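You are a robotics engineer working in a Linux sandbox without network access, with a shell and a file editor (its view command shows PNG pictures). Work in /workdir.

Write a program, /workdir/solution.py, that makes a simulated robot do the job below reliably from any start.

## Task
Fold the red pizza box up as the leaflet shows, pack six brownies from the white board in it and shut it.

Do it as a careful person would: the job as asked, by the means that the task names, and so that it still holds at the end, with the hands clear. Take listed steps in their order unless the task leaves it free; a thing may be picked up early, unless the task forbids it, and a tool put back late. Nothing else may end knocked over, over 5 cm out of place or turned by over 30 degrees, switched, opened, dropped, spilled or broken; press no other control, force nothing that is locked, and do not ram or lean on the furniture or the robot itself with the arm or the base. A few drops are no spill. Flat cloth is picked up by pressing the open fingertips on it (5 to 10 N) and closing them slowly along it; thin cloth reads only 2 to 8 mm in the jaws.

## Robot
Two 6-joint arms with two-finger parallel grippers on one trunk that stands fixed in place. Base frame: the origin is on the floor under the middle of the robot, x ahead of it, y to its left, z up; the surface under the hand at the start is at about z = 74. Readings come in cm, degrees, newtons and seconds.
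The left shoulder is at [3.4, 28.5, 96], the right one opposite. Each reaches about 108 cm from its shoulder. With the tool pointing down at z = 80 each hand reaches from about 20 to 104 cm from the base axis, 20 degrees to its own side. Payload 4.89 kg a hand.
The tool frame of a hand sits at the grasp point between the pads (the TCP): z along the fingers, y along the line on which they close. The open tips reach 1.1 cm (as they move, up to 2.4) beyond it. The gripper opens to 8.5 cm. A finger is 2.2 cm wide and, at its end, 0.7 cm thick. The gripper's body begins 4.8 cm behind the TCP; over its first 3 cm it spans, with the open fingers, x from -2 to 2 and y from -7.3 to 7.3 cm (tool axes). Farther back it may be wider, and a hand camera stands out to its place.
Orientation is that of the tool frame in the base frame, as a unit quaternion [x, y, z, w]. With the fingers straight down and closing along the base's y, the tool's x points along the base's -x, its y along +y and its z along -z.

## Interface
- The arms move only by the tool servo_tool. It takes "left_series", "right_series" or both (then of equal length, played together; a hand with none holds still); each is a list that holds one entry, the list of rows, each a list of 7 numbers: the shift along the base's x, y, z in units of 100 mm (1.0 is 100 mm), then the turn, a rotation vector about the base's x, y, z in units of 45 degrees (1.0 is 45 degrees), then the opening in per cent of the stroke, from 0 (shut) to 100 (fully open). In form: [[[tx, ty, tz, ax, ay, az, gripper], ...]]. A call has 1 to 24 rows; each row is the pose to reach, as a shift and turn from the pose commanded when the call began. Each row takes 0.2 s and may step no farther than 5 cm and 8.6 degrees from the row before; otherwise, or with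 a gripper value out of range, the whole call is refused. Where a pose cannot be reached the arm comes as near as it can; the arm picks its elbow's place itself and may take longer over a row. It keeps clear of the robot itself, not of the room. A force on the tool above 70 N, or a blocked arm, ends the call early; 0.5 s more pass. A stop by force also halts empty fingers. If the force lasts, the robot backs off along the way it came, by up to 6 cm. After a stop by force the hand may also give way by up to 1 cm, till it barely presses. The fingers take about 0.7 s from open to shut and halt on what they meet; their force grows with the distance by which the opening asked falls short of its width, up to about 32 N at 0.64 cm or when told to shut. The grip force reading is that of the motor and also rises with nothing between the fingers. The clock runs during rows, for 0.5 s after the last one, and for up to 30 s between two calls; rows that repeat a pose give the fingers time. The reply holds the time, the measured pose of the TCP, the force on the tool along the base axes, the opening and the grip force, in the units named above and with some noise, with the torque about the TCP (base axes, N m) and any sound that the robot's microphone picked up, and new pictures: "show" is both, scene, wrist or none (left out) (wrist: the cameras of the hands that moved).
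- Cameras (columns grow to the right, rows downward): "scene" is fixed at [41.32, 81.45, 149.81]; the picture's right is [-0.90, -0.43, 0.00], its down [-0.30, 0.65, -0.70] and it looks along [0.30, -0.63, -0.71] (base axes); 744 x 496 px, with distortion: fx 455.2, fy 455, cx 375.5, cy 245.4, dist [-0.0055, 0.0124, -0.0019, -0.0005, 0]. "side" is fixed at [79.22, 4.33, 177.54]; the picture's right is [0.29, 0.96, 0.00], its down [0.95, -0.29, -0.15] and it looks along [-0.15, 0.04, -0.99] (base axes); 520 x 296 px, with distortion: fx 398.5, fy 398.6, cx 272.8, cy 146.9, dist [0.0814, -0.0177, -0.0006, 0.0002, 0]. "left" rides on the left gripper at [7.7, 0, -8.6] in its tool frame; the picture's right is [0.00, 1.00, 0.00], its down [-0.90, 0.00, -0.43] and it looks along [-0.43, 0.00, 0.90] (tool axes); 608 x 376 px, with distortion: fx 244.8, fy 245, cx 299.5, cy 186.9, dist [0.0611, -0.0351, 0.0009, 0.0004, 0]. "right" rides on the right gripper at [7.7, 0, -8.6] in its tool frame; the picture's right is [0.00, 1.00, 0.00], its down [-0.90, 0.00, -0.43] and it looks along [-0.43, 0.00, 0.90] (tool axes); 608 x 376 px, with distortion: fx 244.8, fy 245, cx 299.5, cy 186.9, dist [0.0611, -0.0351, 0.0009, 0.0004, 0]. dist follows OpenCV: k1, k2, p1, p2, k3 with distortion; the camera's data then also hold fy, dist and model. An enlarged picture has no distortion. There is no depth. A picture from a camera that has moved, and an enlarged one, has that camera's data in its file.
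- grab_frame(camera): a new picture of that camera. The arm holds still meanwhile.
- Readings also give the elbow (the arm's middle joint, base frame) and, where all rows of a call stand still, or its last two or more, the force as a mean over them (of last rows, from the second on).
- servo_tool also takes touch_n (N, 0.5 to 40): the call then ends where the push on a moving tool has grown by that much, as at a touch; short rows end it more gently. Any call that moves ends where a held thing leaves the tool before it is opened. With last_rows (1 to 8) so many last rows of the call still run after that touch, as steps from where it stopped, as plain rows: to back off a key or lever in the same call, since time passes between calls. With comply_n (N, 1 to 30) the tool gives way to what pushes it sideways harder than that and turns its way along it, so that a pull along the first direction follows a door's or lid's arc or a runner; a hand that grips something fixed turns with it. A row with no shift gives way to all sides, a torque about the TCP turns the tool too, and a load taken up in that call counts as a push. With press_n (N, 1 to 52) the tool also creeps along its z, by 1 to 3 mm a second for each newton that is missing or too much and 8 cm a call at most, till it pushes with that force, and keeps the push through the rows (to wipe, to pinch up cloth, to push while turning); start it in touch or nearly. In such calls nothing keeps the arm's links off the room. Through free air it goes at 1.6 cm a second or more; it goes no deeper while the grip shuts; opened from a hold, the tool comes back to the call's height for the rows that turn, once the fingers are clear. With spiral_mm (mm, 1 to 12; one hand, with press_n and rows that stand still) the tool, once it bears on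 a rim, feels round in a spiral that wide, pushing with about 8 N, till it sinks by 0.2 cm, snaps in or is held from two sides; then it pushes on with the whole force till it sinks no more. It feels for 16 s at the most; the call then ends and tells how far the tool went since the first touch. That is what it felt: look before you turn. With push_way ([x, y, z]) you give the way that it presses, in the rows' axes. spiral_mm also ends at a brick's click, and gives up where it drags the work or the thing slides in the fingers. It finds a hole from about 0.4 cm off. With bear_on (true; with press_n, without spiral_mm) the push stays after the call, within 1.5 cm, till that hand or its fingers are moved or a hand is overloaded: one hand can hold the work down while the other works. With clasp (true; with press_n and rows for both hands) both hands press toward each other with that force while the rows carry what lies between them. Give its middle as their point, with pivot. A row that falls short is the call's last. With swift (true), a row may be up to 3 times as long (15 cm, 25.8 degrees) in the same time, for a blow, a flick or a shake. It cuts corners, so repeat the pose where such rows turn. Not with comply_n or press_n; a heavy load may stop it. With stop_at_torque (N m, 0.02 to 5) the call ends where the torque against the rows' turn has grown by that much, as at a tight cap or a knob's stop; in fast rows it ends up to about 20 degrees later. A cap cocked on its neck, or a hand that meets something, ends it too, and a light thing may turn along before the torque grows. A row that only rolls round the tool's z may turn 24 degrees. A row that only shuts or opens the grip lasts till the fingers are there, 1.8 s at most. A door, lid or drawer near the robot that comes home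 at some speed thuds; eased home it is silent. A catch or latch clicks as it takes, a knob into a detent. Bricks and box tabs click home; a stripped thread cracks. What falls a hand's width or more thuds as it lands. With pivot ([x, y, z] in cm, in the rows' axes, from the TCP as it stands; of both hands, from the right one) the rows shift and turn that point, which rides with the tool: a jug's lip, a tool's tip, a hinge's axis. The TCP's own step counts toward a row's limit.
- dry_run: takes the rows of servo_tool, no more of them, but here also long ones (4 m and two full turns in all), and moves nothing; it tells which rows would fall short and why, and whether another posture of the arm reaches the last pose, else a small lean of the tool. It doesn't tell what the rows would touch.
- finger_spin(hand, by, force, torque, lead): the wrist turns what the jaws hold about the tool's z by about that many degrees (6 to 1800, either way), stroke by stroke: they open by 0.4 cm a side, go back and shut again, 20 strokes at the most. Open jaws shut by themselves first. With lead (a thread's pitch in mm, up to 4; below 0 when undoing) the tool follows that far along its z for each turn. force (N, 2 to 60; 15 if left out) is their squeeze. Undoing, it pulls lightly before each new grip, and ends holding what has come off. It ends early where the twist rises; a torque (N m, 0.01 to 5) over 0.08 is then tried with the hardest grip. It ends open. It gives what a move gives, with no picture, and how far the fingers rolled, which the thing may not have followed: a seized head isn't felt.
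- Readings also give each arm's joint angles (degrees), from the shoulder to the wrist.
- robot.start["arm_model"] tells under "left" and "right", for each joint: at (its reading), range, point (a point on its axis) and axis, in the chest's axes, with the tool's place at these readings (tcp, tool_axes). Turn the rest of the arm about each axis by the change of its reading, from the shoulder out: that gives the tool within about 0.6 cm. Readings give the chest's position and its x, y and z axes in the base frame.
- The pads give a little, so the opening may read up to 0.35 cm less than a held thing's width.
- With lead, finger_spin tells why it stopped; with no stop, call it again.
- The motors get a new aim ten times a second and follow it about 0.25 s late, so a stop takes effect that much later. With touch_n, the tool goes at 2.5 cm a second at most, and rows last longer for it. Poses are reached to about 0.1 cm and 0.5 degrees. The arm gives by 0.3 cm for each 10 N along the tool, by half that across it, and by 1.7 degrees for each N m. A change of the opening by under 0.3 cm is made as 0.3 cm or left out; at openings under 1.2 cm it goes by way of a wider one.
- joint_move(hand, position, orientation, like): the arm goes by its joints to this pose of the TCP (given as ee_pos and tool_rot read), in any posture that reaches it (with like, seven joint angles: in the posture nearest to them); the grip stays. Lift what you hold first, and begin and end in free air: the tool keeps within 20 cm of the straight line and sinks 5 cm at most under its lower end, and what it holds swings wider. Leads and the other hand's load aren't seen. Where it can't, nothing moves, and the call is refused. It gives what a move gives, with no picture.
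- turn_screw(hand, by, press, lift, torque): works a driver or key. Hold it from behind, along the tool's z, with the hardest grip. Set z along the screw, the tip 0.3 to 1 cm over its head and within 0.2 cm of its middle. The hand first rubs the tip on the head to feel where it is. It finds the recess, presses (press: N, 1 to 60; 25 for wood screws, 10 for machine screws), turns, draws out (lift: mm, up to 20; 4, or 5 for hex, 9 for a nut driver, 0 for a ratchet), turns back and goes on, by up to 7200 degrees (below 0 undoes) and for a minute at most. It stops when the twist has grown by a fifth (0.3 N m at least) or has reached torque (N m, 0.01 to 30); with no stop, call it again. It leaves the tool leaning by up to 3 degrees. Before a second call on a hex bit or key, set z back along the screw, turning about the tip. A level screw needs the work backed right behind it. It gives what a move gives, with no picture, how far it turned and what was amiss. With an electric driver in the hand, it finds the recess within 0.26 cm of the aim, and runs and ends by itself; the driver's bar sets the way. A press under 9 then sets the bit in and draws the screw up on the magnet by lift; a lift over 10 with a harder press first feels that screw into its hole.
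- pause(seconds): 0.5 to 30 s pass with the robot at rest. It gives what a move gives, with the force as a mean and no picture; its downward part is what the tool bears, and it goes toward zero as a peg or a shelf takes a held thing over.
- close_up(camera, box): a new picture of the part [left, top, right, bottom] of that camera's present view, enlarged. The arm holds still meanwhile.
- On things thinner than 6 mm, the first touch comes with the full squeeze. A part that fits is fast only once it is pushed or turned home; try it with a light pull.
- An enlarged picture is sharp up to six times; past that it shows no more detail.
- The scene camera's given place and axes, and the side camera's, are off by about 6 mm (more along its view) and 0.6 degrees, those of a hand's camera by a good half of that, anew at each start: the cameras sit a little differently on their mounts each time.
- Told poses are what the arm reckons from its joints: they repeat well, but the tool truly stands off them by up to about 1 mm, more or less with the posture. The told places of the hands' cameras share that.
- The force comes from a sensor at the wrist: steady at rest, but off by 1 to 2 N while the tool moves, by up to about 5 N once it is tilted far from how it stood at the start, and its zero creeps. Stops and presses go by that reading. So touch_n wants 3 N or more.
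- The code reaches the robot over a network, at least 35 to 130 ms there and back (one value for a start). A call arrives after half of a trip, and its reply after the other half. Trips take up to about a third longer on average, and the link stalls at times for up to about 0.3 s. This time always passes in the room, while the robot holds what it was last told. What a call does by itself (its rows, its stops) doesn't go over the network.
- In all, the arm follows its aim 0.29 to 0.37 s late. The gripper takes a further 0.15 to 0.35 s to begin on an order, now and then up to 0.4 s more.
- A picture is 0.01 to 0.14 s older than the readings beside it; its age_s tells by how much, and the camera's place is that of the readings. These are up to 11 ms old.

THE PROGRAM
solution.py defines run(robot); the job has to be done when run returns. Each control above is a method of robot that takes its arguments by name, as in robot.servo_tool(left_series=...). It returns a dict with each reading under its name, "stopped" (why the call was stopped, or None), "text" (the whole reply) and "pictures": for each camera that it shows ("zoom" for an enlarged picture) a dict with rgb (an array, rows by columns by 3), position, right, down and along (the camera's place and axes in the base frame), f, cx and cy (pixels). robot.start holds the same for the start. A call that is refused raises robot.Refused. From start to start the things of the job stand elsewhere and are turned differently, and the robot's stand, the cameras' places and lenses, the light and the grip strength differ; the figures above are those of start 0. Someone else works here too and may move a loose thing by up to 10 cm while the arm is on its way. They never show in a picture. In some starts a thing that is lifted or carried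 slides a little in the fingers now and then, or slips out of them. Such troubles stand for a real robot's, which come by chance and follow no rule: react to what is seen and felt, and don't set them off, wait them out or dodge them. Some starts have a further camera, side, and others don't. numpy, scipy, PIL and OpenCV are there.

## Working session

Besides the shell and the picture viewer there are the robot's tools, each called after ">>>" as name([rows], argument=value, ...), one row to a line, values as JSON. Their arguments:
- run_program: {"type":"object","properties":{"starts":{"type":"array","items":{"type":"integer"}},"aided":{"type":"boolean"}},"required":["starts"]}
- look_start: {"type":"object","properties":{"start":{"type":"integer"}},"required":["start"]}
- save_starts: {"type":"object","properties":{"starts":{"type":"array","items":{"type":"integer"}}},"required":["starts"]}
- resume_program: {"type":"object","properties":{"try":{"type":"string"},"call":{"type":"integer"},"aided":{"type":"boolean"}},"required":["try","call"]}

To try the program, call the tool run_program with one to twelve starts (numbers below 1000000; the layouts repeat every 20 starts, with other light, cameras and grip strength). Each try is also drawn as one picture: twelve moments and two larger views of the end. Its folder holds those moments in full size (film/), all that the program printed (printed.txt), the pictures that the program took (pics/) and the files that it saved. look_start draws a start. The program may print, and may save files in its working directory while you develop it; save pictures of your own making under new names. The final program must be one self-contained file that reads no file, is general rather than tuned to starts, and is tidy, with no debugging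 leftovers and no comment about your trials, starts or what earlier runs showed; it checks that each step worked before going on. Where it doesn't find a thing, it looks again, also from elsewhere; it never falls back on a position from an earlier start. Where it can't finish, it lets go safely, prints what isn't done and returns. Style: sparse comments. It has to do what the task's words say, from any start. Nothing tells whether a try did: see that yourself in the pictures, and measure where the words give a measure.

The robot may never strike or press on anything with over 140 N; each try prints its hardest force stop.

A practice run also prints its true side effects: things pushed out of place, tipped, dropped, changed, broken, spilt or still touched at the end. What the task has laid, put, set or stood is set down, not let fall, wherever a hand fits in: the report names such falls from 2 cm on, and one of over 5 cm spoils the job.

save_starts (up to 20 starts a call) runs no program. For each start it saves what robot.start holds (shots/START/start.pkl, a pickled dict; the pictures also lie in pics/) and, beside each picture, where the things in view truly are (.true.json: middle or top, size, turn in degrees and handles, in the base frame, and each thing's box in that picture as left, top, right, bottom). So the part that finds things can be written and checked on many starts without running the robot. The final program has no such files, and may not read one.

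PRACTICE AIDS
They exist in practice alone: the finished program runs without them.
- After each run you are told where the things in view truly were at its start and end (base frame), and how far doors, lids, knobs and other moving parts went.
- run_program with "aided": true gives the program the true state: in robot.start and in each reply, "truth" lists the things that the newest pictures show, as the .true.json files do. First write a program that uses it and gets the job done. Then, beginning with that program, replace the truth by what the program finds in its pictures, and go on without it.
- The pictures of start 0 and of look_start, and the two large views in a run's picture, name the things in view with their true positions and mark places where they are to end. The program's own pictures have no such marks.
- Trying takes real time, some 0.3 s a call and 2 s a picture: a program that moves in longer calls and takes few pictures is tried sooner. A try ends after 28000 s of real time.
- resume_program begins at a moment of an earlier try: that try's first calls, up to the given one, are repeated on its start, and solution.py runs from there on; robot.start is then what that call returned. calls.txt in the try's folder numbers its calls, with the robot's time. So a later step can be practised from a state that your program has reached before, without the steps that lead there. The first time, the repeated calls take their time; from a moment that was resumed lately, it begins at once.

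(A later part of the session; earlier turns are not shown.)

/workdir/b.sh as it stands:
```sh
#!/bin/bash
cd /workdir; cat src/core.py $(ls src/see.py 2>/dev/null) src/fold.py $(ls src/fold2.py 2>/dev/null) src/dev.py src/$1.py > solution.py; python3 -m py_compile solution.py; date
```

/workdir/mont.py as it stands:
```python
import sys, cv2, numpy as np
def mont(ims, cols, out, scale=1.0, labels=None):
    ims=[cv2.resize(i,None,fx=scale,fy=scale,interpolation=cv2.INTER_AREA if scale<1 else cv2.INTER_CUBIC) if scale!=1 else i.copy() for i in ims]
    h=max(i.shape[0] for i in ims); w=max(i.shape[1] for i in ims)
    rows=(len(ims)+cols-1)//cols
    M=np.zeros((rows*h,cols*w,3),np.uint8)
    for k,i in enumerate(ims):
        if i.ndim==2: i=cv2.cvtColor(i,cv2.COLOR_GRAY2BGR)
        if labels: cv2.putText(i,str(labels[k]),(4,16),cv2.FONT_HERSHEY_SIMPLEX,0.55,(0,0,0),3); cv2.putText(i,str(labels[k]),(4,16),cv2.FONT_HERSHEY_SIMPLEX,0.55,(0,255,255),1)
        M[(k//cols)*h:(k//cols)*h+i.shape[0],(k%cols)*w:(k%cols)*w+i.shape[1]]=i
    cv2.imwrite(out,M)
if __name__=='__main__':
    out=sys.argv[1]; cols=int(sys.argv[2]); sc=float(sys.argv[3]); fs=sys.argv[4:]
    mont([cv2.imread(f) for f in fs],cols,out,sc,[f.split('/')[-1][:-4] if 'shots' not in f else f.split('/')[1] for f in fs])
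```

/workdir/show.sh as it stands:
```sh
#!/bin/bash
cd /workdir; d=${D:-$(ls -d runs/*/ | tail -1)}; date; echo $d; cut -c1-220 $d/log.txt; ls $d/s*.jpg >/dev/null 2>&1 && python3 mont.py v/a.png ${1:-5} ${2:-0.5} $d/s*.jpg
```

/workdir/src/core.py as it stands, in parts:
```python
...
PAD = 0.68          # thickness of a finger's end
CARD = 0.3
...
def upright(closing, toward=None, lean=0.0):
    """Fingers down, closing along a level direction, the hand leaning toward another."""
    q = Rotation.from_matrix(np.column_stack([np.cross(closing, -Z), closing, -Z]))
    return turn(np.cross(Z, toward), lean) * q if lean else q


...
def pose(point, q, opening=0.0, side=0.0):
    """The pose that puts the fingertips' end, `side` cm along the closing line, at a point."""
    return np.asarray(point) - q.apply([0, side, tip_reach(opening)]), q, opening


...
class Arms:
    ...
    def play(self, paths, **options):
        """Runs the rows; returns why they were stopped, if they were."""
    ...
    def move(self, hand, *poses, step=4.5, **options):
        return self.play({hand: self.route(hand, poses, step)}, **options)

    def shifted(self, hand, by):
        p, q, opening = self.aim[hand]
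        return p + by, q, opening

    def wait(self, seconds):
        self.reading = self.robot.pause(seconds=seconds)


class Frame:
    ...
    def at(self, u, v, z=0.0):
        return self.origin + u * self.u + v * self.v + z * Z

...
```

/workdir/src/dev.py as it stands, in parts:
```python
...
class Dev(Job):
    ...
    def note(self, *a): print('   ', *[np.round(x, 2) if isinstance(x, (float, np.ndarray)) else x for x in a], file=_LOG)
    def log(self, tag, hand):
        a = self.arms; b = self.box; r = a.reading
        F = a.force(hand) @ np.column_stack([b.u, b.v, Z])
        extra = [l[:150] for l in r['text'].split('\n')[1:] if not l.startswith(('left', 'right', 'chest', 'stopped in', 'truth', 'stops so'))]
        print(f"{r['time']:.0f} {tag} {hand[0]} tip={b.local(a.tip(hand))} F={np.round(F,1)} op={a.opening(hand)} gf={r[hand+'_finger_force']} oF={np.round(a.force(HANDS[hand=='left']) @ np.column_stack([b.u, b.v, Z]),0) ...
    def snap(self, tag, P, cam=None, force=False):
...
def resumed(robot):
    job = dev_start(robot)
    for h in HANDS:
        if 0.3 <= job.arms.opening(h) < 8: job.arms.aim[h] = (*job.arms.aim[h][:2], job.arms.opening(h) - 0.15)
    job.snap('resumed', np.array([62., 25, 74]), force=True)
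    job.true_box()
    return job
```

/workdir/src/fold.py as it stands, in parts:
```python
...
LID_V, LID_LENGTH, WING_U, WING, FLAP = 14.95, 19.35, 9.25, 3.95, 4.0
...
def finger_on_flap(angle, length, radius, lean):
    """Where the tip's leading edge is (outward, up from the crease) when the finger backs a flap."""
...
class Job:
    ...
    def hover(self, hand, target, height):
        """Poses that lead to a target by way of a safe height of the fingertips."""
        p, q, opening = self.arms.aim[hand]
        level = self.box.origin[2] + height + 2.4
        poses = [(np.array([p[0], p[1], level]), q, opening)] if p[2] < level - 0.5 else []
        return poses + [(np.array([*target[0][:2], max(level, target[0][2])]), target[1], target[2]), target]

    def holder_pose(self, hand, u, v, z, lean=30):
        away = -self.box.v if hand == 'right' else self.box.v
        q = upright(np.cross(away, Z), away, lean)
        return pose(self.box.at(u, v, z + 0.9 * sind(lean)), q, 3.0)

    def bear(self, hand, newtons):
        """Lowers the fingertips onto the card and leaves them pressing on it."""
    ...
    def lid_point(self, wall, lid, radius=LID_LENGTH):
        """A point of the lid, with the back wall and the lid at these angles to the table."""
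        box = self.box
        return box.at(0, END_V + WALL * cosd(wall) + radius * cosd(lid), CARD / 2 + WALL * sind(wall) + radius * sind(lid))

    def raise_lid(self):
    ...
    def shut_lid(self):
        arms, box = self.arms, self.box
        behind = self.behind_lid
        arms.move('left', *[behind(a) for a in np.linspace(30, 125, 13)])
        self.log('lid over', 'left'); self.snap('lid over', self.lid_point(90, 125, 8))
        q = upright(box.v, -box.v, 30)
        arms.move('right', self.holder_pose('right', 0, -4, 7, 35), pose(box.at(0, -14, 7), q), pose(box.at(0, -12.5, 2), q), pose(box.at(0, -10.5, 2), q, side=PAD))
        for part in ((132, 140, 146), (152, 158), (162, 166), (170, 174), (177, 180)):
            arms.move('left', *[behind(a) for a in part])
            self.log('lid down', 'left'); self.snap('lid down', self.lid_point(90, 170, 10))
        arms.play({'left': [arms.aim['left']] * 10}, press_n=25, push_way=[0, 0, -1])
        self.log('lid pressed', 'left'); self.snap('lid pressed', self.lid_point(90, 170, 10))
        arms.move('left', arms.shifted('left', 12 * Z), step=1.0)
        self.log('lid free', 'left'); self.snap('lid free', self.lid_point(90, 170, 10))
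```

View /workdir/v/a.png

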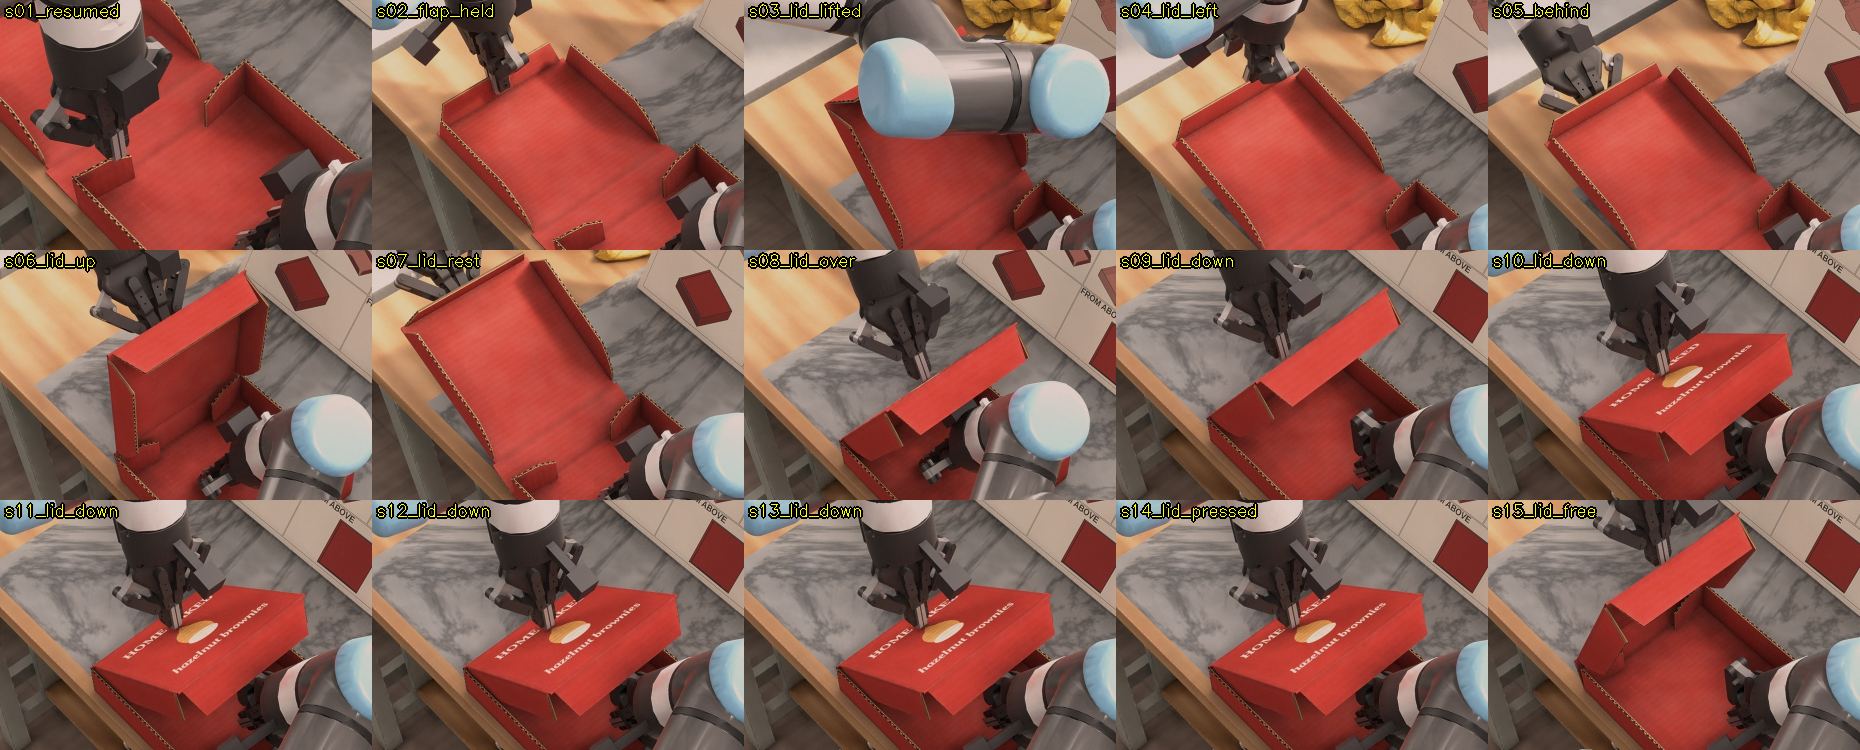

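```bash
cd /workdir; python3 - <<'E'
s=open('src/fold.py').read()
i=s.index("        arms.move('left', *[behind(a) for a in np.linspace(30, 125, 13)])")
j=s.index("        for part in ((132, 140, 146)")
s=s[:i]+'''        arms.move('right', arms.shifted('right', 2 * Z), self.holder_pose('right', 0, -6, 1.6, 15))
        self.bear('right', 10)
        arms.move('left', *[behind(a) for a in np.linspace(30, 106, 11)])
        self.log('lid over', 'left'); self.snap('lid over', self.lid_point(90, 125, 8))
        q = upright(-box.u, -box.v, 35)
        arms.move('right', self.holder_pose('right', 0, -7.5, 6, 25), pose(box.at(0, -13.5, 7), q), pose(box.at(0, -13, 2), q), pose(box.at(0, -11.3, 2), q))
        arms.move('left', *[behind(a) for a in np.linspace(112, 130, 4)])
'''+s[j:]
s=s.replace('''            arms.move('left', *[behind(a) for a in part])
''','''            if arms.move('left', *[behind(a) for a in part], touch_n=25): break
''')
open('src/fold.py','w').write(s)
E
cat > src/m2.py <<'E'

def run(robot):
    job = resumed(robot); job.cam = 'scene'; job.half = 22
    arms, box = job.arms, job.box
    try:
        for s in (1, -1):
            hinge, out = box.at(s * WING_U, 24, CARD / 2), s * box.u
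            side = -PAD * np.sign(box.u @ out)
            P = []
            for a in np.linspace(70, 176, 10):
                lean = np.interp(a, [120, 170], [15, 2])
                x, z = finger_on_flap(a, WING, WING - 1.0, lean)
                P.append(pose(hinge + x * out + z * Z, upright(box.u, out, lean), side=side))
            arms.move('left', *job.hover('left', P[0], 7))
            arms.move('left', *P[1:], *[P[-1]] * 14)
            job.log('wing', 'left'); job.snap('wing', hinge)
            arms.move('left', arms.shifted('left', 6 * Z), step=1.5)
        job.raise_lid()
        job.shut_lid()
    except Failed as e:
        job.note('FAILED', str(e)); job.snap('failed', job.box.at(0, 0))
E
./b.sh m2
```

```text
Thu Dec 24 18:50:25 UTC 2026
```

>>> resume_program(try="028_start11", call=126, aided=true)

```text
start 11: the program ran to its end; ended at 335 s after 45 calls; force stops 0; side effects: cake box lid is still touched; picture: runs/030_start11/film.png
truly, at the start (base frame, cm): red pizza box middle [62.8, 26.2, 74.1], turned -5.0 degrees; brownie middle [57.7, -6.5, 76.2], turned 89.0 degrees; red pizza box inside top [62.8, 26.4, 74.3], turned -5.0 degrees; brownie middle [57.7, -14.5, 76.2], turned 86.0 degrees; brownie middle [65.7, -6.5, 76.2], turned 93.0 degrees; brownie middle [65.7, -14.5, 76.2], turned 96.0 degrees; brownie middle [73.7, -14.4, 76.2], turned 87.0 degrees; brownie middle [73.7, -6.4, 76.2], turned 94.0 degrees; skinning box front clip middle [67.0, -30.1, 74.6], turned to 0.0 degrees (shut 0.0, open 90.0); skinning box right clip middle [56.7, -37.5, 74.6], turned to 0.0 degrees (shut 0.0, open 90.0); skinning box lid middle [67.0, -37.5, 75.7], turned -180.0 degrees; red pizza box left front ear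 middle [49.8, 14.4, 74.1], turned to -0.0 degrees (shut 90.0, open 0.0); red pizza box left side middle [50.8, 27.1, 74.1], turned to 0.0 degrees (shut 90.0, open 0.0); skinning box back clip middle [67.0, -44.8, 74.6], turned to 0.0 degrees (shut 0.0, open 90.0); red pizza box front wall middle [61.8, 13.6, 74.1], turned to -0.0 degrees (shut 90.0, open 0.0); red pizza box wall top middle [61.6, 10.9, 74.1], turned to -0.0 degrees (shut 90.0, open 0.0)
truly, at the end (base frame, cm): red pizza box middle [60.5, 8.1, 74.1], turned 1.0 degrees; brownie middle [57.7, -6.7, 76.2], turned 89.0 degrees; red pizza box inside top [60.5, 8.3, 74.3], turned 1.0 degrees; brownie middle [65.7, -6.6, 76.2], turned 93.0 degrees; brownie middle [65.8, -14.6, 76.2], turned 96.0 degrees; brownie middle [73.8, -14.5, 76.2], turned 87.0 degrees; brownie middle [73.7, -6.5, 76.2], turned 94.0 degrees; red pizza box inner wall middle [60.6, -1.4, 76.7], turned to 94.6 degrees (shut 90.0, open 0.0); red pizza box wall top middle [60.6, -1.7, 79.0], turned to 84.5 degrees (shut 90.0, open 0.0); red pizza box front wall middle [60.6, -2.1, 76.6], turned to 89.4 degrees (shut 90.0, open 0.0); red pizza box lid flap middle [60.5, 11.1, 96.3], turned to 89.1 degrees (shut 90.0, open 0.0); red pizza box lid middle [60.4, 16.2, 87.9], turned to 34.4 degrees (shut 90.0, open 0.0); red pizza box left side middle [50.8, 8.0, 76.6], turned to 88.9 degrees (shut 90.0, open 0.0); red pizza box right side middle [70.2, 8.2, 76.6], turned to 88.9 degrees (shut 90.0, open 0.0); red pizza box right lid wing middle [69.4, 14.4, 87.6], turned to 96.9 degrees (shut 90.0, open 0.0); red pizza box left lid wing middle [51.6, 14.3, 87.6], turned to 99.5 degrees (shut 90.0, open 0.0)
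truly, parts that move: skinning box front clip turns from 0 (shut) to 90 (open) degrees: 0 at the start, 0 to 0 on the way, 0 at the end; skinning box right clip turns from 0 (shut) to 90 (open) degrees: 0 at the start, 0 to 0 on the way, 0 at the end; red pizza box left front ear turns from 90 (shut) to 0 (open) degrees: -0 at the start, -0 to -0 on the way, -0 at the end; red pizza box left side turns from 90 (shut) to 0 (open) degrees: 0 at the start, 0 to 89 on the way, 88.9 at the end; skinning box back clip turns from 0 (shut) to 90 (open) degrees: 0 at the start, 0 to 0 on the way, 0 at the end; red pizza box front wall turns from 90 (shut) to 0 (open) degrees: -0 at the start, -0 to 89.5 on the way, 89.4 at the end; red pizza box wall top turns from 90 (shut) to 0 (open) degrees: -0 at the start, -0 to 84.5 on the way, 84.5 at the end; red pizza box inner wall turns from 90 (shut) to 0 (open) degrees: 98.1 at the start, 94.6 to 98.2 on the way, 94.6 at the end
```

```bash
cd /workdir; ./show.sh 5 0.5
```

```text
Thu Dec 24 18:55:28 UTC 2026
runs/030_start11/
    [1] resumed: IN=98 FW=90 TOP=81 LB=99 RS=89 LS=89 RB=98 LW=91 [([60.7, 15.0, 74.1], -1.0, 0)]
    box [60.7 15.  74. ] -0.7
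265 wing l tip=[ 7.03 24.01  0.71] F=[2.9 1.3 4.5] op=0.0 gf=25.1 oF=[-2. -1. 19.] 
    [2] wing: RW=167 IN=98 FW=90 TOP=81 RS=89 LS=89 lid flap=92 RB=98 [([60.7, 15.0, 74.1], -1.0, 0)]
275 wing l tip=[-7.03 24.    0.58] F=[-0.3 -0.5  5.9] op=0.0 gf=25.3 oF=[-1. -1. 20.] 
    [3] wing: LW=171 IN=98 FW=90 TOP=81 RS=89 LS=89 lid flap=92 LB=98 [([60.7, 15.0, 74.1], -1.0, 0)]
284 bear r tip=[-0.02  2.9   0.88] F=[ 1.9  2.1 20.4] op=3.08 gf=0.7 oF=[0. 0. 1.] 
287 flap held l tip=[-0.03 34.26  1.42] F=[ 1.  -1.5  0.1] op=0.29 gf=27.6 oF=[ 1.  2. 21.] 
    [4] flap held: lid flap=91 LS=89 RS=89 LB=98 RB=98 IN=98 TOP=81 FW=90 [([60.7, 15.0, 74.1], -1.0, 0)]
293 lid lifted l tip=[-0.04 21.67 21.25] F=[ 2.6 -1.8 -3.2] op=0.29 gf=27.8 oF=[-2.  2. 19.] 
    [5] lid lifted: lid flap=90 LS=89 RS=89 BW=51 LID=9 LB=98 RB=98 IN=98 TOP=81 FW=90 [([60.7, 15.1, 74.1], -1.0, 0)]
    [6] lid left: LS=89 RS=89 LB=98 RB=98 IN=98 BW=14 TOP=81 FW=90 lid flap=92 LID=-2 [([60.7, 15.0, 74.1], -1.0, 0)]
301 behind l tip=[-0.08 32.02  1.4 ] F=[ 0.1 -0.4  0.1] op=0.0 gf=26.5 oF=[-0.  2. 19.] 
    [7] behind: lid flap=92 LID=-2 LS=89 RS=89 LB=98 RB=98 IN=98 BW=14 TOP=81 FW=90 [([60.7, 15.0, 74.1], -1.0, 0)]
305 lid up l tip=[-0.06 10.1  15.39] F=[ 0.1  1.  -1.1] op=0.0 gf=23.1 oF=[-1.  0. 21.] 
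    [8] lid up: LID=10 lid flap=92 BW=87 LS=89 RS=89 LW=100 RW=97 LB=98 RB=98 IN=98 [([60.7, 15.0, 74.1], -1.0, 0)]
    [9] lid rest: lid flap=92 LS=89 RS=89 LB=98 RB=98 BW=33 IN=98 TOP=81 FW=90 [([60.7, 15.0, 74.1], -1.0, 0)]
315 bear r tip=[-0.16 -6.21  0.56] F=[-1.5 -0.5  9.8] op=3.08 gf=0.3 oF=[ 0. -1. -0.] 
318 lid over l tip=[-0.02  8.28 15.1 ] F=[-0.2  1.5 -0.3] op=0.0 gf=23.2 oF=[-1. -2. 10.] 
    [10] lid over: IN=98 LID=12 FW=90 TOP=81 lid flap=92 LW=100 RW=97 LS=89 RS=89 BW=91 [([60.7, 14.5, 74.1], -1.0, 0)]
324 lid down l tip=[-0.03  2.21 11.  ] F=[-0.2  2.5  1.1] op=0.0 gf=23.3 oF=[-2. -1.  0.] 
    [11] lid down: LID=19 IN=95 TOP=84 FW=89 RW=97 LW=100 BW=91 LS=89 RS=89 lid flap=92 [([60.5, 8.2, 74.1], 0.0, 0)]
326 lid down l tip=[0.   1.12 9.12] F=[0.8 2.4 2.7] op=0.0 gf=23.7 oF=[-2. -1.  0.] 
    [12] lid down: IN=95 TOP=84 LID=37 FW=89 BW=91 RW=97 LW=100 RB=98 LS=89 RS=89 [([60.5, 8.2, 74.1], 0.0, 0)]
327 lid down l tip=[-0.01  0.68  7.99] F=[-1.6  3.8  9.4] op=0.0 gf=23.5 oF=[-1. -2. -0.] 
    [13] lid down: IN=95 TOP=84 FW=89 LID=48 BW=91 RB=98 LB=98 RW=97 LW=100 LS=89 [([60.5, 8.2, 74.1], 0.0, 0)]
331 lid pressed l tip=[0.04 0.66 7.83] F=[-4.   5.9 25.6] op=0.0 gf=23.1 oF=[-1. -4. -3.] 
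    [14] lid pressed: IN=95 TOP=84 FW=89 LID=49 BW=91 RB=104 LB=104 RW=97 LW=100 LS=89 [([60.5, 8.2, 74.1], 0.0, 0)]
334 lid free l tip=[-0.06  0.61 18.9 ] F=[-0.   0.7 -0.1] op=0.0 gf=26.8 oF=[-1. -1.  1.] 
    [15] lid free: IN=95 TOP=84 FW=89 lid flap=89 LID=34 LS=89 RS=89 RW=97 LW=100 [([60.5, 8.1, 74.1], 1.0, 0)]
```

View /workdir/v/a.png

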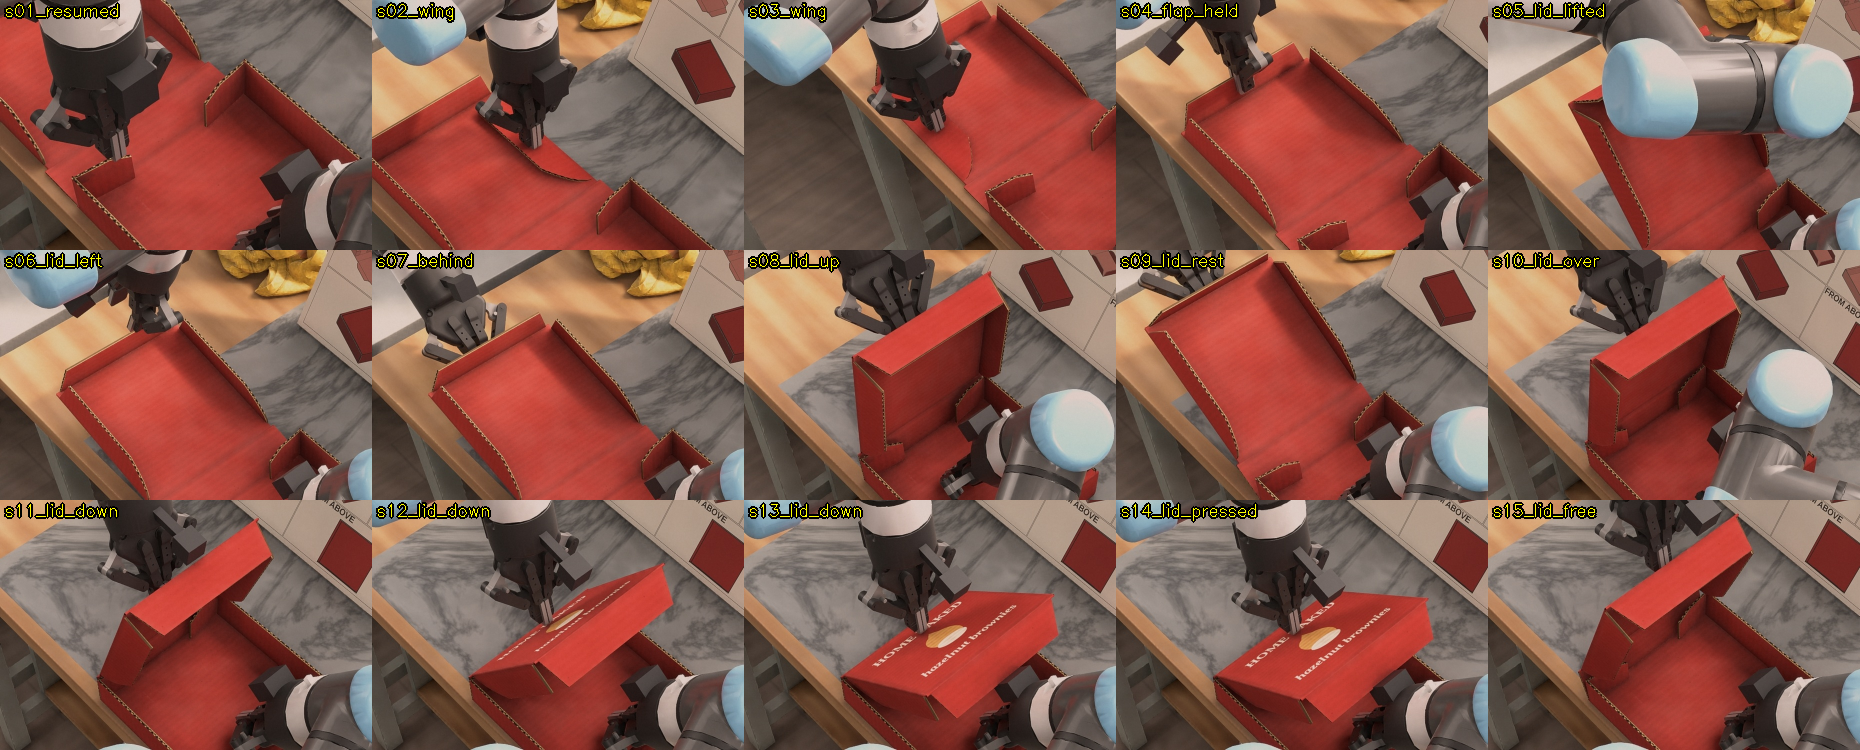

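```bash
cd /workdir; sed -n '138,150p' runs/029_start11/calls.txt; python3 - <<'E'
s=open('src/fold.py').read()
i=s.index("        arms.move('right', arms.shifted('right', 2 * Z), self.holder_pose('right', 0, -6, 1.6, 15))")
j=s.index("        for part in ((132, 140, 146)")
s=s[:i]+'''        q = upright(-box.u, -box.v, 35)
        arms.move('right', arms.shifted('right', 6 * Z), pose(box.at(0, -13.5, 7), q), pose(box.at(0, -13, 3), q), pose(box.at(0, -11.3, 3), q))
        arms.move('left', *[behind(a) for a in np.linspace(30, 95, 10)])
        self.log('lid over', 'left'); self.snap('lid over', self.lid_point(90, 125, 8))
        arms.move('left', *[behind(a) for a in np.linspace(102, 125, 4)])
        self.log('lid over', 'left'); self.snap('lid over', self.lid_point(90, 125, 8))
'''+s[j:]
open('src/fold.py','w').write(s)
E
cat > src/m2.py <<'E'

def run(robot):
    job = resumed(robot); job.cam = 'scene'; job.half = 22
    arms, box = job.arms, job.box
    try:
        job.shut_lid()
    except Failed as e:
        job.note('FAILED', str(e)); job.snap('failed', job.box.at(0, 0))
E
./b.sh m2
```

```text
138 277.4 s close_up
139 282.1 s servo_tool
140 282.2 s close_up
141 285.7 s servo_tool
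142 285.8 s close_up
143 289.4 s pause
144 291.3 s servo_tool
145 291.4 s close_up
146 294.7 s servo_tool
147 294.9 s close_up
148 299.0 s servo_tool
149 300.3 s servo_tool
150 300.4 s close_up
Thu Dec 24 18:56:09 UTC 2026
```

>>> resume_program(try="029_start11", call=144, aided=true)

```text
start 11: the program ran to its end; ended at 315 s after 20 calls; force stops 0; side effects: cake box lid is still touched; picture: runs/031_start11/film.png
truly, at the start (base frame, cm): red pizza box middle [62.8, 26.2, 74.1], turned -5.0 degrees; brownie middle [57.7, -6.5, 76.2], turned 89.0 degrees; red pizza box inside top [62.8, 26.4, 74.3], turned -5.0 degrees; brownie middle [57.7, -14.5, 76.2], turned 86.0 degrees; brownie middle [65.7, -6.5, 76.2], turned 93.0 degrees; brownie middle [65.7, -14.5, 76.2], turned 96.0 degrees; brownie middle [73.7, -14.4, 76.2], turned 87.0 degrees; brownie middle [73.7, -6.4, 76.2], turned 94.0 degrees; skinning box front clip middle [67.0, -30.1, 74.6], turned to 0.0 degrees (shut 0.0, open 90.0); skinning box right clip middle [56.7, -37.5, 74.6], turned to 0.0 degrees (shut 0.0, open 90.0); skinning box lid middle [67.0, -37.5, 75.7], turned -180.0 degrees; red pizza box left front ear middle [49.8, 14.4, 74.1], turned to -0.0 degrees (shut 90.0, open 0.0); red pizza box left side middle [50.8, 27.1, 74.1], turned to 0.0 degrees (shut 90.0, open 0.0); skinning box back clip middle [67.0, -44.8, 74.6], turned to 0.0 degrees (shut 0.0, open 90.0); red pizza box front wall middle [61.8, 13.6, 74.1], turned to -0.0 degrees (shut 90.0, open 0.0); red pizza box wall top middle [61.6, 10.9, 74.1], turned to -0.0 degrees (shut 90.0, open 0.0)
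truly, at the end (base frame, cm): red pizza box middle [60.6, 14.7, 74.1], turned -1.0 degrees; brownie middle [57.7, -6.5, 76.2], turned 89.0 degrees; red pizza box inside top [60.6, 14.9, 74.3], turned -1.0 degrees; brownie middle [65.7, -6.5, 76.2], turned 93.0 degrees; brownie middle [65.7, -14.5, 76.2], turned 96.0 degrees; brownie middle [73.7, -14.4, 76.2], turned 87.0 degrees; brownie middle [73.7, -6.4, 76.2], turned 94.0 degrees; red pizza box wall top middle [60.5, 4.9, 79.0], turned to 80.7 degrees (shut 90.0, open 0.0); red pizza box front wall middle [60.5, 4.5, 76.6], turned to 89.5 degrees (shut 90.0, open 0.0); red pizza box inner wall middle [60.5, 5.3, 76.7], turned to 98.4 degrees (shut 90.0, open 0.0); red pizza box lid flap middle [60.6, 11.9, 91.8], turned to 91.5 degrees (shut 90.0, open 0.0); red pizza box lid middle [60.7, 19.7, 86.0], turned to 57.6 degrees (shut 90.0, open 0.0); red pizza box right lid wing middle [70.0, 17.9, 84.9], turned to 87.6 degrees (shut 90.0, open 0.0); red pizza box left lid wing middle [51.5, 18.3, 84.9], turned to 90.8 degrees (shut 90.0, open 0.0); white board middle [65.7, -10.5, 74.5], turned -89.0 degrees; red pizza box left side middle [50.9, 14.9, 76.6], turned to 88.7 degrees (shut 90.0, open 0.0)
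truly, parts that move: skinning box front clip turns from 0 (shut) to 90 (open) degrees: 0 at the start, 0 to 0 on the way, 0 at the end; skinning box right clip turns from 0 (shut) to 90 (open) degrees: 0 at the start, 0 to 0 on the way, 0 at the end; red pizza box left front ear turns from 90 (shut) to 0 (open) degrees: -0 at the start, -0 to -0 on the way, -0 at the end; red pizza box left side turns from 90 (shut) to 0 (open) degrees: 0 at the start, 0 to 88.7 on the way, 88.7 at the end; skinning box back clip turns from 0 (shut) to 90 (open) degrees: 0 at the start, 0 to 0 on the way, 0 at the end; red pizza box front wall turns from 90 (shut) to 0 (open) degrees: -0 at the start, -0 to 90.3 on the way, 89.5 at the end; red pizza box wall top turns from 90 (shut) to 0 (open) degrees: -0 at the start, -0 to 81 on the way, 80.7 at the end; red pizza box inner wall turns from 90 (shut) to 0 (open) degrees: 98.1 at the start, 98.1 to 98.8 on the way, 98.4 at the end
```

```bash
cd /workdir; ./show.sh 5 0.5
```

```text
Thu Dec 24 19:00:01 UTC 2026
runs/031_start11/
    [1] resumed: lid flap=92 RS=89 LS=89 RB=98 LB=98 BW=33 IN=98 TOP=81 [([60.7, 15.0, 74.1], -1.0, 0)]
    box [60.7 15.  74. ] -1.06
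297 lid over l tip=[ 0.1  10.27 15.41] F=[-0.   0.8 -0.6] op=0.0 gf=23.4 oF=[-2. -1.  1.] 
    [2] lid over: TOP=80 FW=90 IN=99 LID=2 lid flap=92 LW=91 RW=88 BW=91 [([60.7, 14.7, 74.2], -1.0, 0)]
300 lid over l tip=[ 0.04  5.   13.7 ] F=[-0.2  1.1  0.4] op=0.0 gf=22.7 oF=[-2. -2.  1.] 
    [3] lid over: TOP=80 FW=90 LID=32 IN=99 lid flap=92 RW=88 LW=91 BW=91 [([60.7, 14.7, 74.1], -1.0, 0)]
302 lid down l tip=[-0.07  2.17 11.06] F=[-0.4  1.4  0.9] op=0.0 gf=23.1 oF=[-2. -1.  1.] 
    [4] lid down: TOP=80 LID=53 FW=90 IN=99 lid flap=92 RW=88 LW=91 BW=91 [([60.6, 14.7, 74.1], -1.0, 0)]
304 lid down l tip=[0.03 1.13 9.09] F=[1.  0.3 1.6] op=0.0 gf=23.5 oF=[-2. -1.  1.] 
    [5] lid down: LID=65 TOP=80 FW=90 IN=99 lid flap=92 RW=88 LW=91 BW=91 RS=89 [([60.6, 14.7, 74.1], -1.0, 0)]
305 lid down l tip=[0.01 0.6  7.65] F=[-0.3  0.7  1.1] op=0.0 gf=23.0 oF=[-2. -1.  1.] 
    [6] lid down: LID=74 TOP=80 FW=90 IN=99 lid flap=92 RW=88 LW=91 BW=91 RS=89 [([60.6, 14.7, 74.1], -1.0, 0)]
307 lid down l tip=[0.01 0.43 7.06] F=[-5.3  6.4 21.3] op=0.0 gf=23.1 oF=[-1. -1.  0.] 
    [7] lid down: LID=77 TOP=80 FW=90 IN=99 lid flap=92 RW=88 LW=91 BW=91 RS=89 [([60.6, 14.7, 74.1], -1.0, 0)]
311 lid pressed l tip=[0.14 0.36 7.07] F=[-2.2  3.8 26.6] op=0.0 gf=23.3 oF=[-1. -2.  1.] 
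    [8] lid pressed: LID=77 TOP=81 FW=90 IN=98 lid flap=92 RW=88 LW=91 BW=91 RS=89 [([60.7, 14.7, 74.1], -1.0, 0)]
314 lid free l tip=[-0.02  0.33 18.  ] F=[-0.6  0.4  0.6] op=0.0 gf=23.0 oF=[-2. -1.  1.] 
    [9] lid free: TOP=81 FW=90 IN=98 lid flap=92 LID=58 RW=88 LW=91 LS=89 [([60.6, 14.7, 74.1], -1.0, 0)]
```

View /workdir/v/a.png

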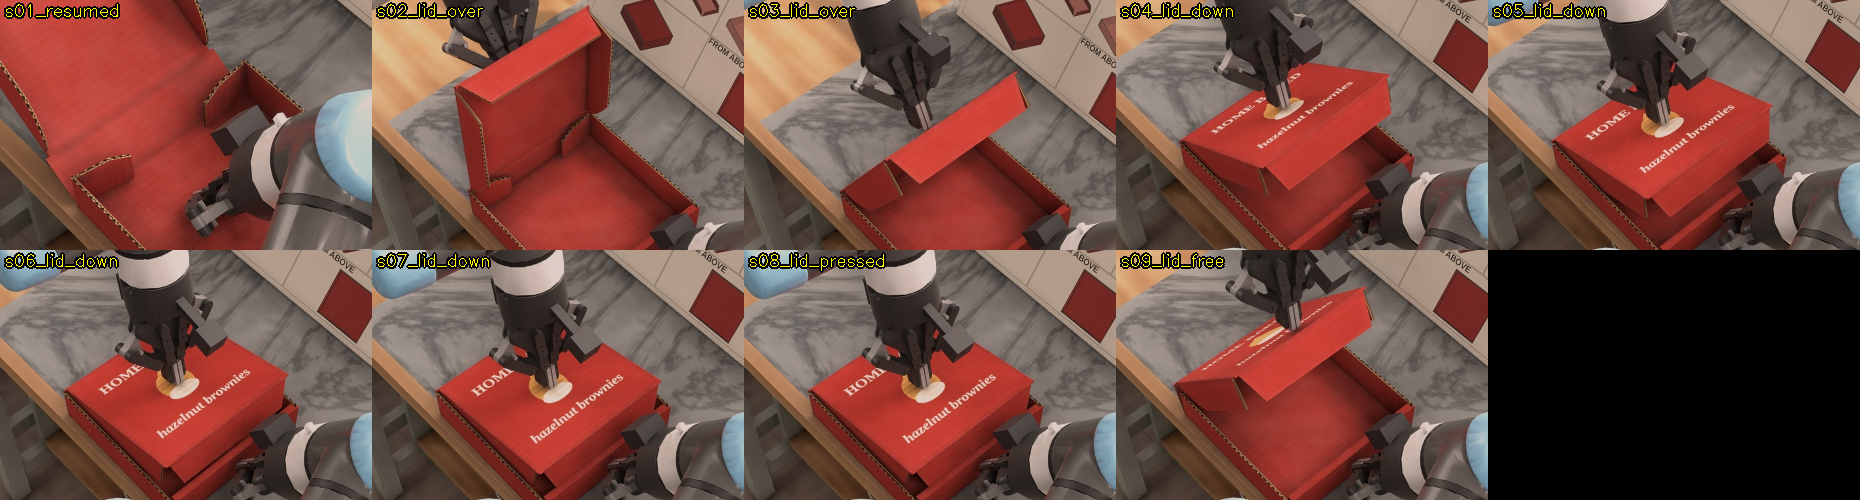

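```bash
cd /workdir; tail -16 runs/031_start11/calls.txt; cat > src/m2.py <<'E'

def run(robot):
    job = resumed(robot); job.cam = 'scene'; job.half = 16
    arms, box = job.arms, job.box
    self = job; behind = job.behind_lid
    P = self.lid_point(90, 180, 12)
    try:
        q = upright(-box.u, -box.v, 35)
        def corner(v, z): return pose(box.at(0, v, z) + q.apply([1.1, 0, 0]), q)
        arms.move('left', behind(166.5))
        arms.move('right', corner(-11, 5), corner(-11, 7.1), corner(-8.7, 7.1))
        self.log('flap in', 'right'); self.snap('flap in', P)
        arms.move('left', behind(169), behind(171), touch_n=15)
        self.log('down', 'left'); self.snap('down', P)
        arms.move('right', corner(-12, 7.1), corner(-12, 4), corner(-10.3, 4))
        arms.move('left', behind(175), behind(178), touch_n=15)
        self.log('down', 'left'); self.snap('down', P)
        arms.play({'left': [arms.aim['left']] * 8}, press_n=10, push_way=[0, 0, -1])
        self.log('pressed', 'left'); self.snap('pressed', P)
        arms.play({'left': [arms.aim['left']] * 8}, press_n=30, push_way=[0, 0, -1])
        self.log('pressed', 'left'); self.snap('pressed', P)
        arms.move('left', arms.shifted('left', 3 * Z), step=0.5)
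        self.log('lid free', 'left'); self.snap('lid free', P)
        arms.move('left', arms.shifted('left', 8 * Z), step=1.0)
        arms.wait(3)
        self.log('lid free', 'left'); self.snap('lid free', P)
    except Failed as e:
        job.note('FAILED', str(e)); job.snap('failed', job.box.at(0, 0))
E
./b.sh m2
```

```text
149 297.5 s close_up
150 299.9 s servo_tool
151 299.9 s close_up
152 302.3 s servo_tool
153 302.4 s close_up
154 304.0 s servo_tool
155 304.1 s close_up
156 305.4 s servo_tool
157 305.5 s close_up
158 306.8 s servo_tool
159 306.9 s close_up
160 308.3 s servo_tool
161 311.0 s servo_tool
162 311.1 s close_up
163 314.4 s servo_tool
164 314.6 s close_up
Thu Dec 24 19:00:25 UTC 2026
```

>>> resume_program(try="031_start11", call=156, aided=true)

```text
start 11: the program ran to its end; ended at 325 s after 19 calls; force stops 0; side effects: cake box lid is still touched; picture: runs/032_start11/film.png
truly, at the start (base frame, cm): red pizza box middle [62.8, 26.2, 74.1], turned -5.0 degrees; brownie middle [57.7, -6.5, 76.2], turned 89.0 degrees; red pizza box inside top [62.8, 26.4, 74.3], turned -5.0 degrees; brownie middle [57.7, -14.5, 76.2], turned 86.0 degrees; brownie middle [65.7, -6.5, 76.2], turned 93.0 degrees; brownie middle [65.7, -14.5, 76.2], turned 96.0 degrees; brownie middle [73.7, -14.4, 76.2], turned 87.0 degrees; brownie middle [73.7, -6.4, 76.2], turned 94.0 degrees; skinning box front clip middle [67.0, -30.1, 74.6], turned to 0.0 degrees (shut 0.0, open 90.0); skinning box right clip middle [56.7, -37.5, 74.6], turned to 0.0 degrees (shut 0.0, open 90.0); skinning box lid middle [67.0, -37.5, 75.7], turned -180.0 degrees; red pizza box left front ear middle [49.8, 14.4, 74.1], turned to -0.0 degrees (shut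 90.0, open 0.0); red pizza box left side middle [50.8, 27.1, 74.1], turned to 0.0 degrees (shut 90.0, open 0.0); skinning box back clip middle [67.0, -44.8, 74.6], turned to 0.0 degrees (shut 0.0, open 90.0); red pizza box front wall middle [61.8, 13.6, 74.1], turned to -0.0 degrees (shut 90.0, open 0.0); red pizza box wall top middle [61.6, 10.9, 74.1], turned to -0.0 degrees (shut 90.0, open 0.0)
truly, at the end (base frame, cm): red pizza box middle [60.6, 14.8, 74.1], turned -1.0 degrees; brownie middle [57.7, -6.5, 76.2], turned 89.0 degrees; red pizza box inside top [60.6, 14.9, 74.3], turned -1.0 degrees; brownie middle [57.7, -14.5, 76.2], turned 86.0 degrees; brownie middle [65.7, -6.5, 76.2], turned 93.0 degrees; brownie middle [65.7, -14.5, 76.2], turned 96.0 degrees; brownie middle [73.7, -14.4, 76.2], turned 87.0 degrees; brownie middle [73.7, -6.4, 76.2], turned 94.0 degrees; red pizza box wall top middle [60.4, 4.9, 79.0], turned to 80.2 degrees (shut 90.0, open 0.0); red pizza box front wall middle [60.4, 4.6, 76.6], turned to 89.5 degrees (shut 90.0, open 0.0); red pizza box inner wall middle [60.4, 5.3, 76.7], turned to 98.8 degrees (shut 90.0, open 0.0); red pizza box lid flap middle [60.5, 9.6, 89.6], turned to 92.0 degrees (shut 90.0, open 0.0); red pizza box lid middle [60.7, 18.3, 85.0], turned to 60.5 degrees (shut 90.0, open 0.0); red pizza box left lid wing middle [51.5, 17.0, 83.8], turned to 90.7 degrees (shut 90.0, open 0.0); red pizza box right lid wing middle [69.9, 16.7, 83.8], turned to 87.7 degrees (shut 90.0, open 0.0); white board middle [65.7, -10.5, 74.5], turned -89.0 degrees
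truly, parts that move: skinning box front clip turns from 0 (shut) to 90 (open) degrees: 0 at the start, 0 to 0 on the way, 0 at the end; skinning box right clip turns from 0 (shut) to 90 (open) degrees: 0 at the start, 0 to 0 on the way, 0 at the end; red pizza box left front ear turns from 90 (shut) to 0 (open) degrees: -0 at the start, -0 to -0 on the way, -0 at the end; red pizza box left side turns from 90 (shut) to 0 (open) degrees: 0 at the start, 0 to 88.7 on the way, 88.7 at the end; skinning box back clip turns from 0 (shut) to 90 (open) degrees: 0 at the start, 0 to 0 on the way, 0 at the end; red pizza box front wall turns from 90 (shut) to 0 (open) degrees: -0 at the start, -0 to 89.5 on the way, 89.5 at the end; red pizza box wall top turns from 90 (shut) to 0 (open) degrees: -0 at the start, -0 to 80.7 on the way, 80.2 at the end; red pizza box lid flap turns from 90 (shut) to 0 (open) degrees: 91.8 at the start, 91.8 to 106.5 on the way, 92 at the end
```

```bash
cd /workdir; ./show.sh 4 0.6
```

```text
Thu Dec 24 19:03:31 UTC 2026
runs/032_start11/
    [1] resumed: LID=74 TOP=80 FW=90 IN=99 lid flap=92 RW=88 LW=91 BW=91 [([60.6, 14.7, 74.1], -1.0, 0)]
    box [60.6 14.7 74. ] -1.14
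308 flap in r tip=[ 0.04 -9.58  6.51] F=[-1.4 -2.2  0.6] op=0.0 gf=22.8 oF=[0. 1. 2.] 
    [2] flap in: lid flap=104 LID=75 TOP=80 FW=90 IN=99 RW=88 LW=91 BW=91 [([60.6, 14.8, 74.1], -1.0, 0)]
309 down l tip=[0.02 0.47 6.77] F=[-0.4  2.9  4.6] op=0.0 gf=23.0 oF=[-2. -3.  1.] 
    [3] down: LID=79 lid flap=106 TOP=80 FW=90 IN=99 RW=88 LW=91 BW=91 [([60.6, 14.8, 74.1], -1.0, 0)]
312 down l tip=[-0.01  0.27  5.42] F=[-0.3  0.2  2.3] op=0.0 gf=22.6 oF=[-2. -1.  1.] 
    [4] down: LID=87 TOP=80 FW=90 lid flap=93 IN=99 RW=88 LW=91 BW=91 [([60.6, 14.8, 74.1], -1.0, 0)]
314 pressed l tip=[-0.01  0.25  4.78] F=[-2.6  0.5 10.2] op=0.0 gf=23.3 oF=[-2. -1.  1.] 
    [5] pressed: LID=91 TOP=80 FW=90 IN=99 lid flap=92 RW=88 LW=91 RS=90 [([60.6, 14.8, 74.1], -1.0, 0)]
317 pressed l tip=[0.02 0.25 4.74] F=[-6.9  1.5 29.5] op=0.0 gf=22.8 oF=[-2. -1.  1.] 
    [6] pressed: LID=91 TOP=80 FW=90 IN=99 lid flap=92 RW=88 LW=91 RS=90 [([60.6, 14.8, 74.1], -1.0, 0)]
319 lid free l tip=[-0.01  0.3   6.52] F=[-0.3  0.3  0.2] op=0.0 gf=22.9 oF=[-2. -1.  1.] 
    [7] lid free: LID=84 TOP=80 FW=90 lid flap=92 IN=99 LW=91 RW=88 RS=90 [([60.6, 14.8, 74.1], -1.0, 0)]
325 lid free l tip=[-0.02  0.27 14.54] F=[0.4 0.5 0.2] op=0.0 gf=22.8 oF=[-2. -1.  1.] 
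    [8] lid free: TOP=80 FW=90 IN=99 lid flap=92 LID=60 LW=91 RW=88 [([60.6, 14.8, 74.1], -1.0, 0)]
```

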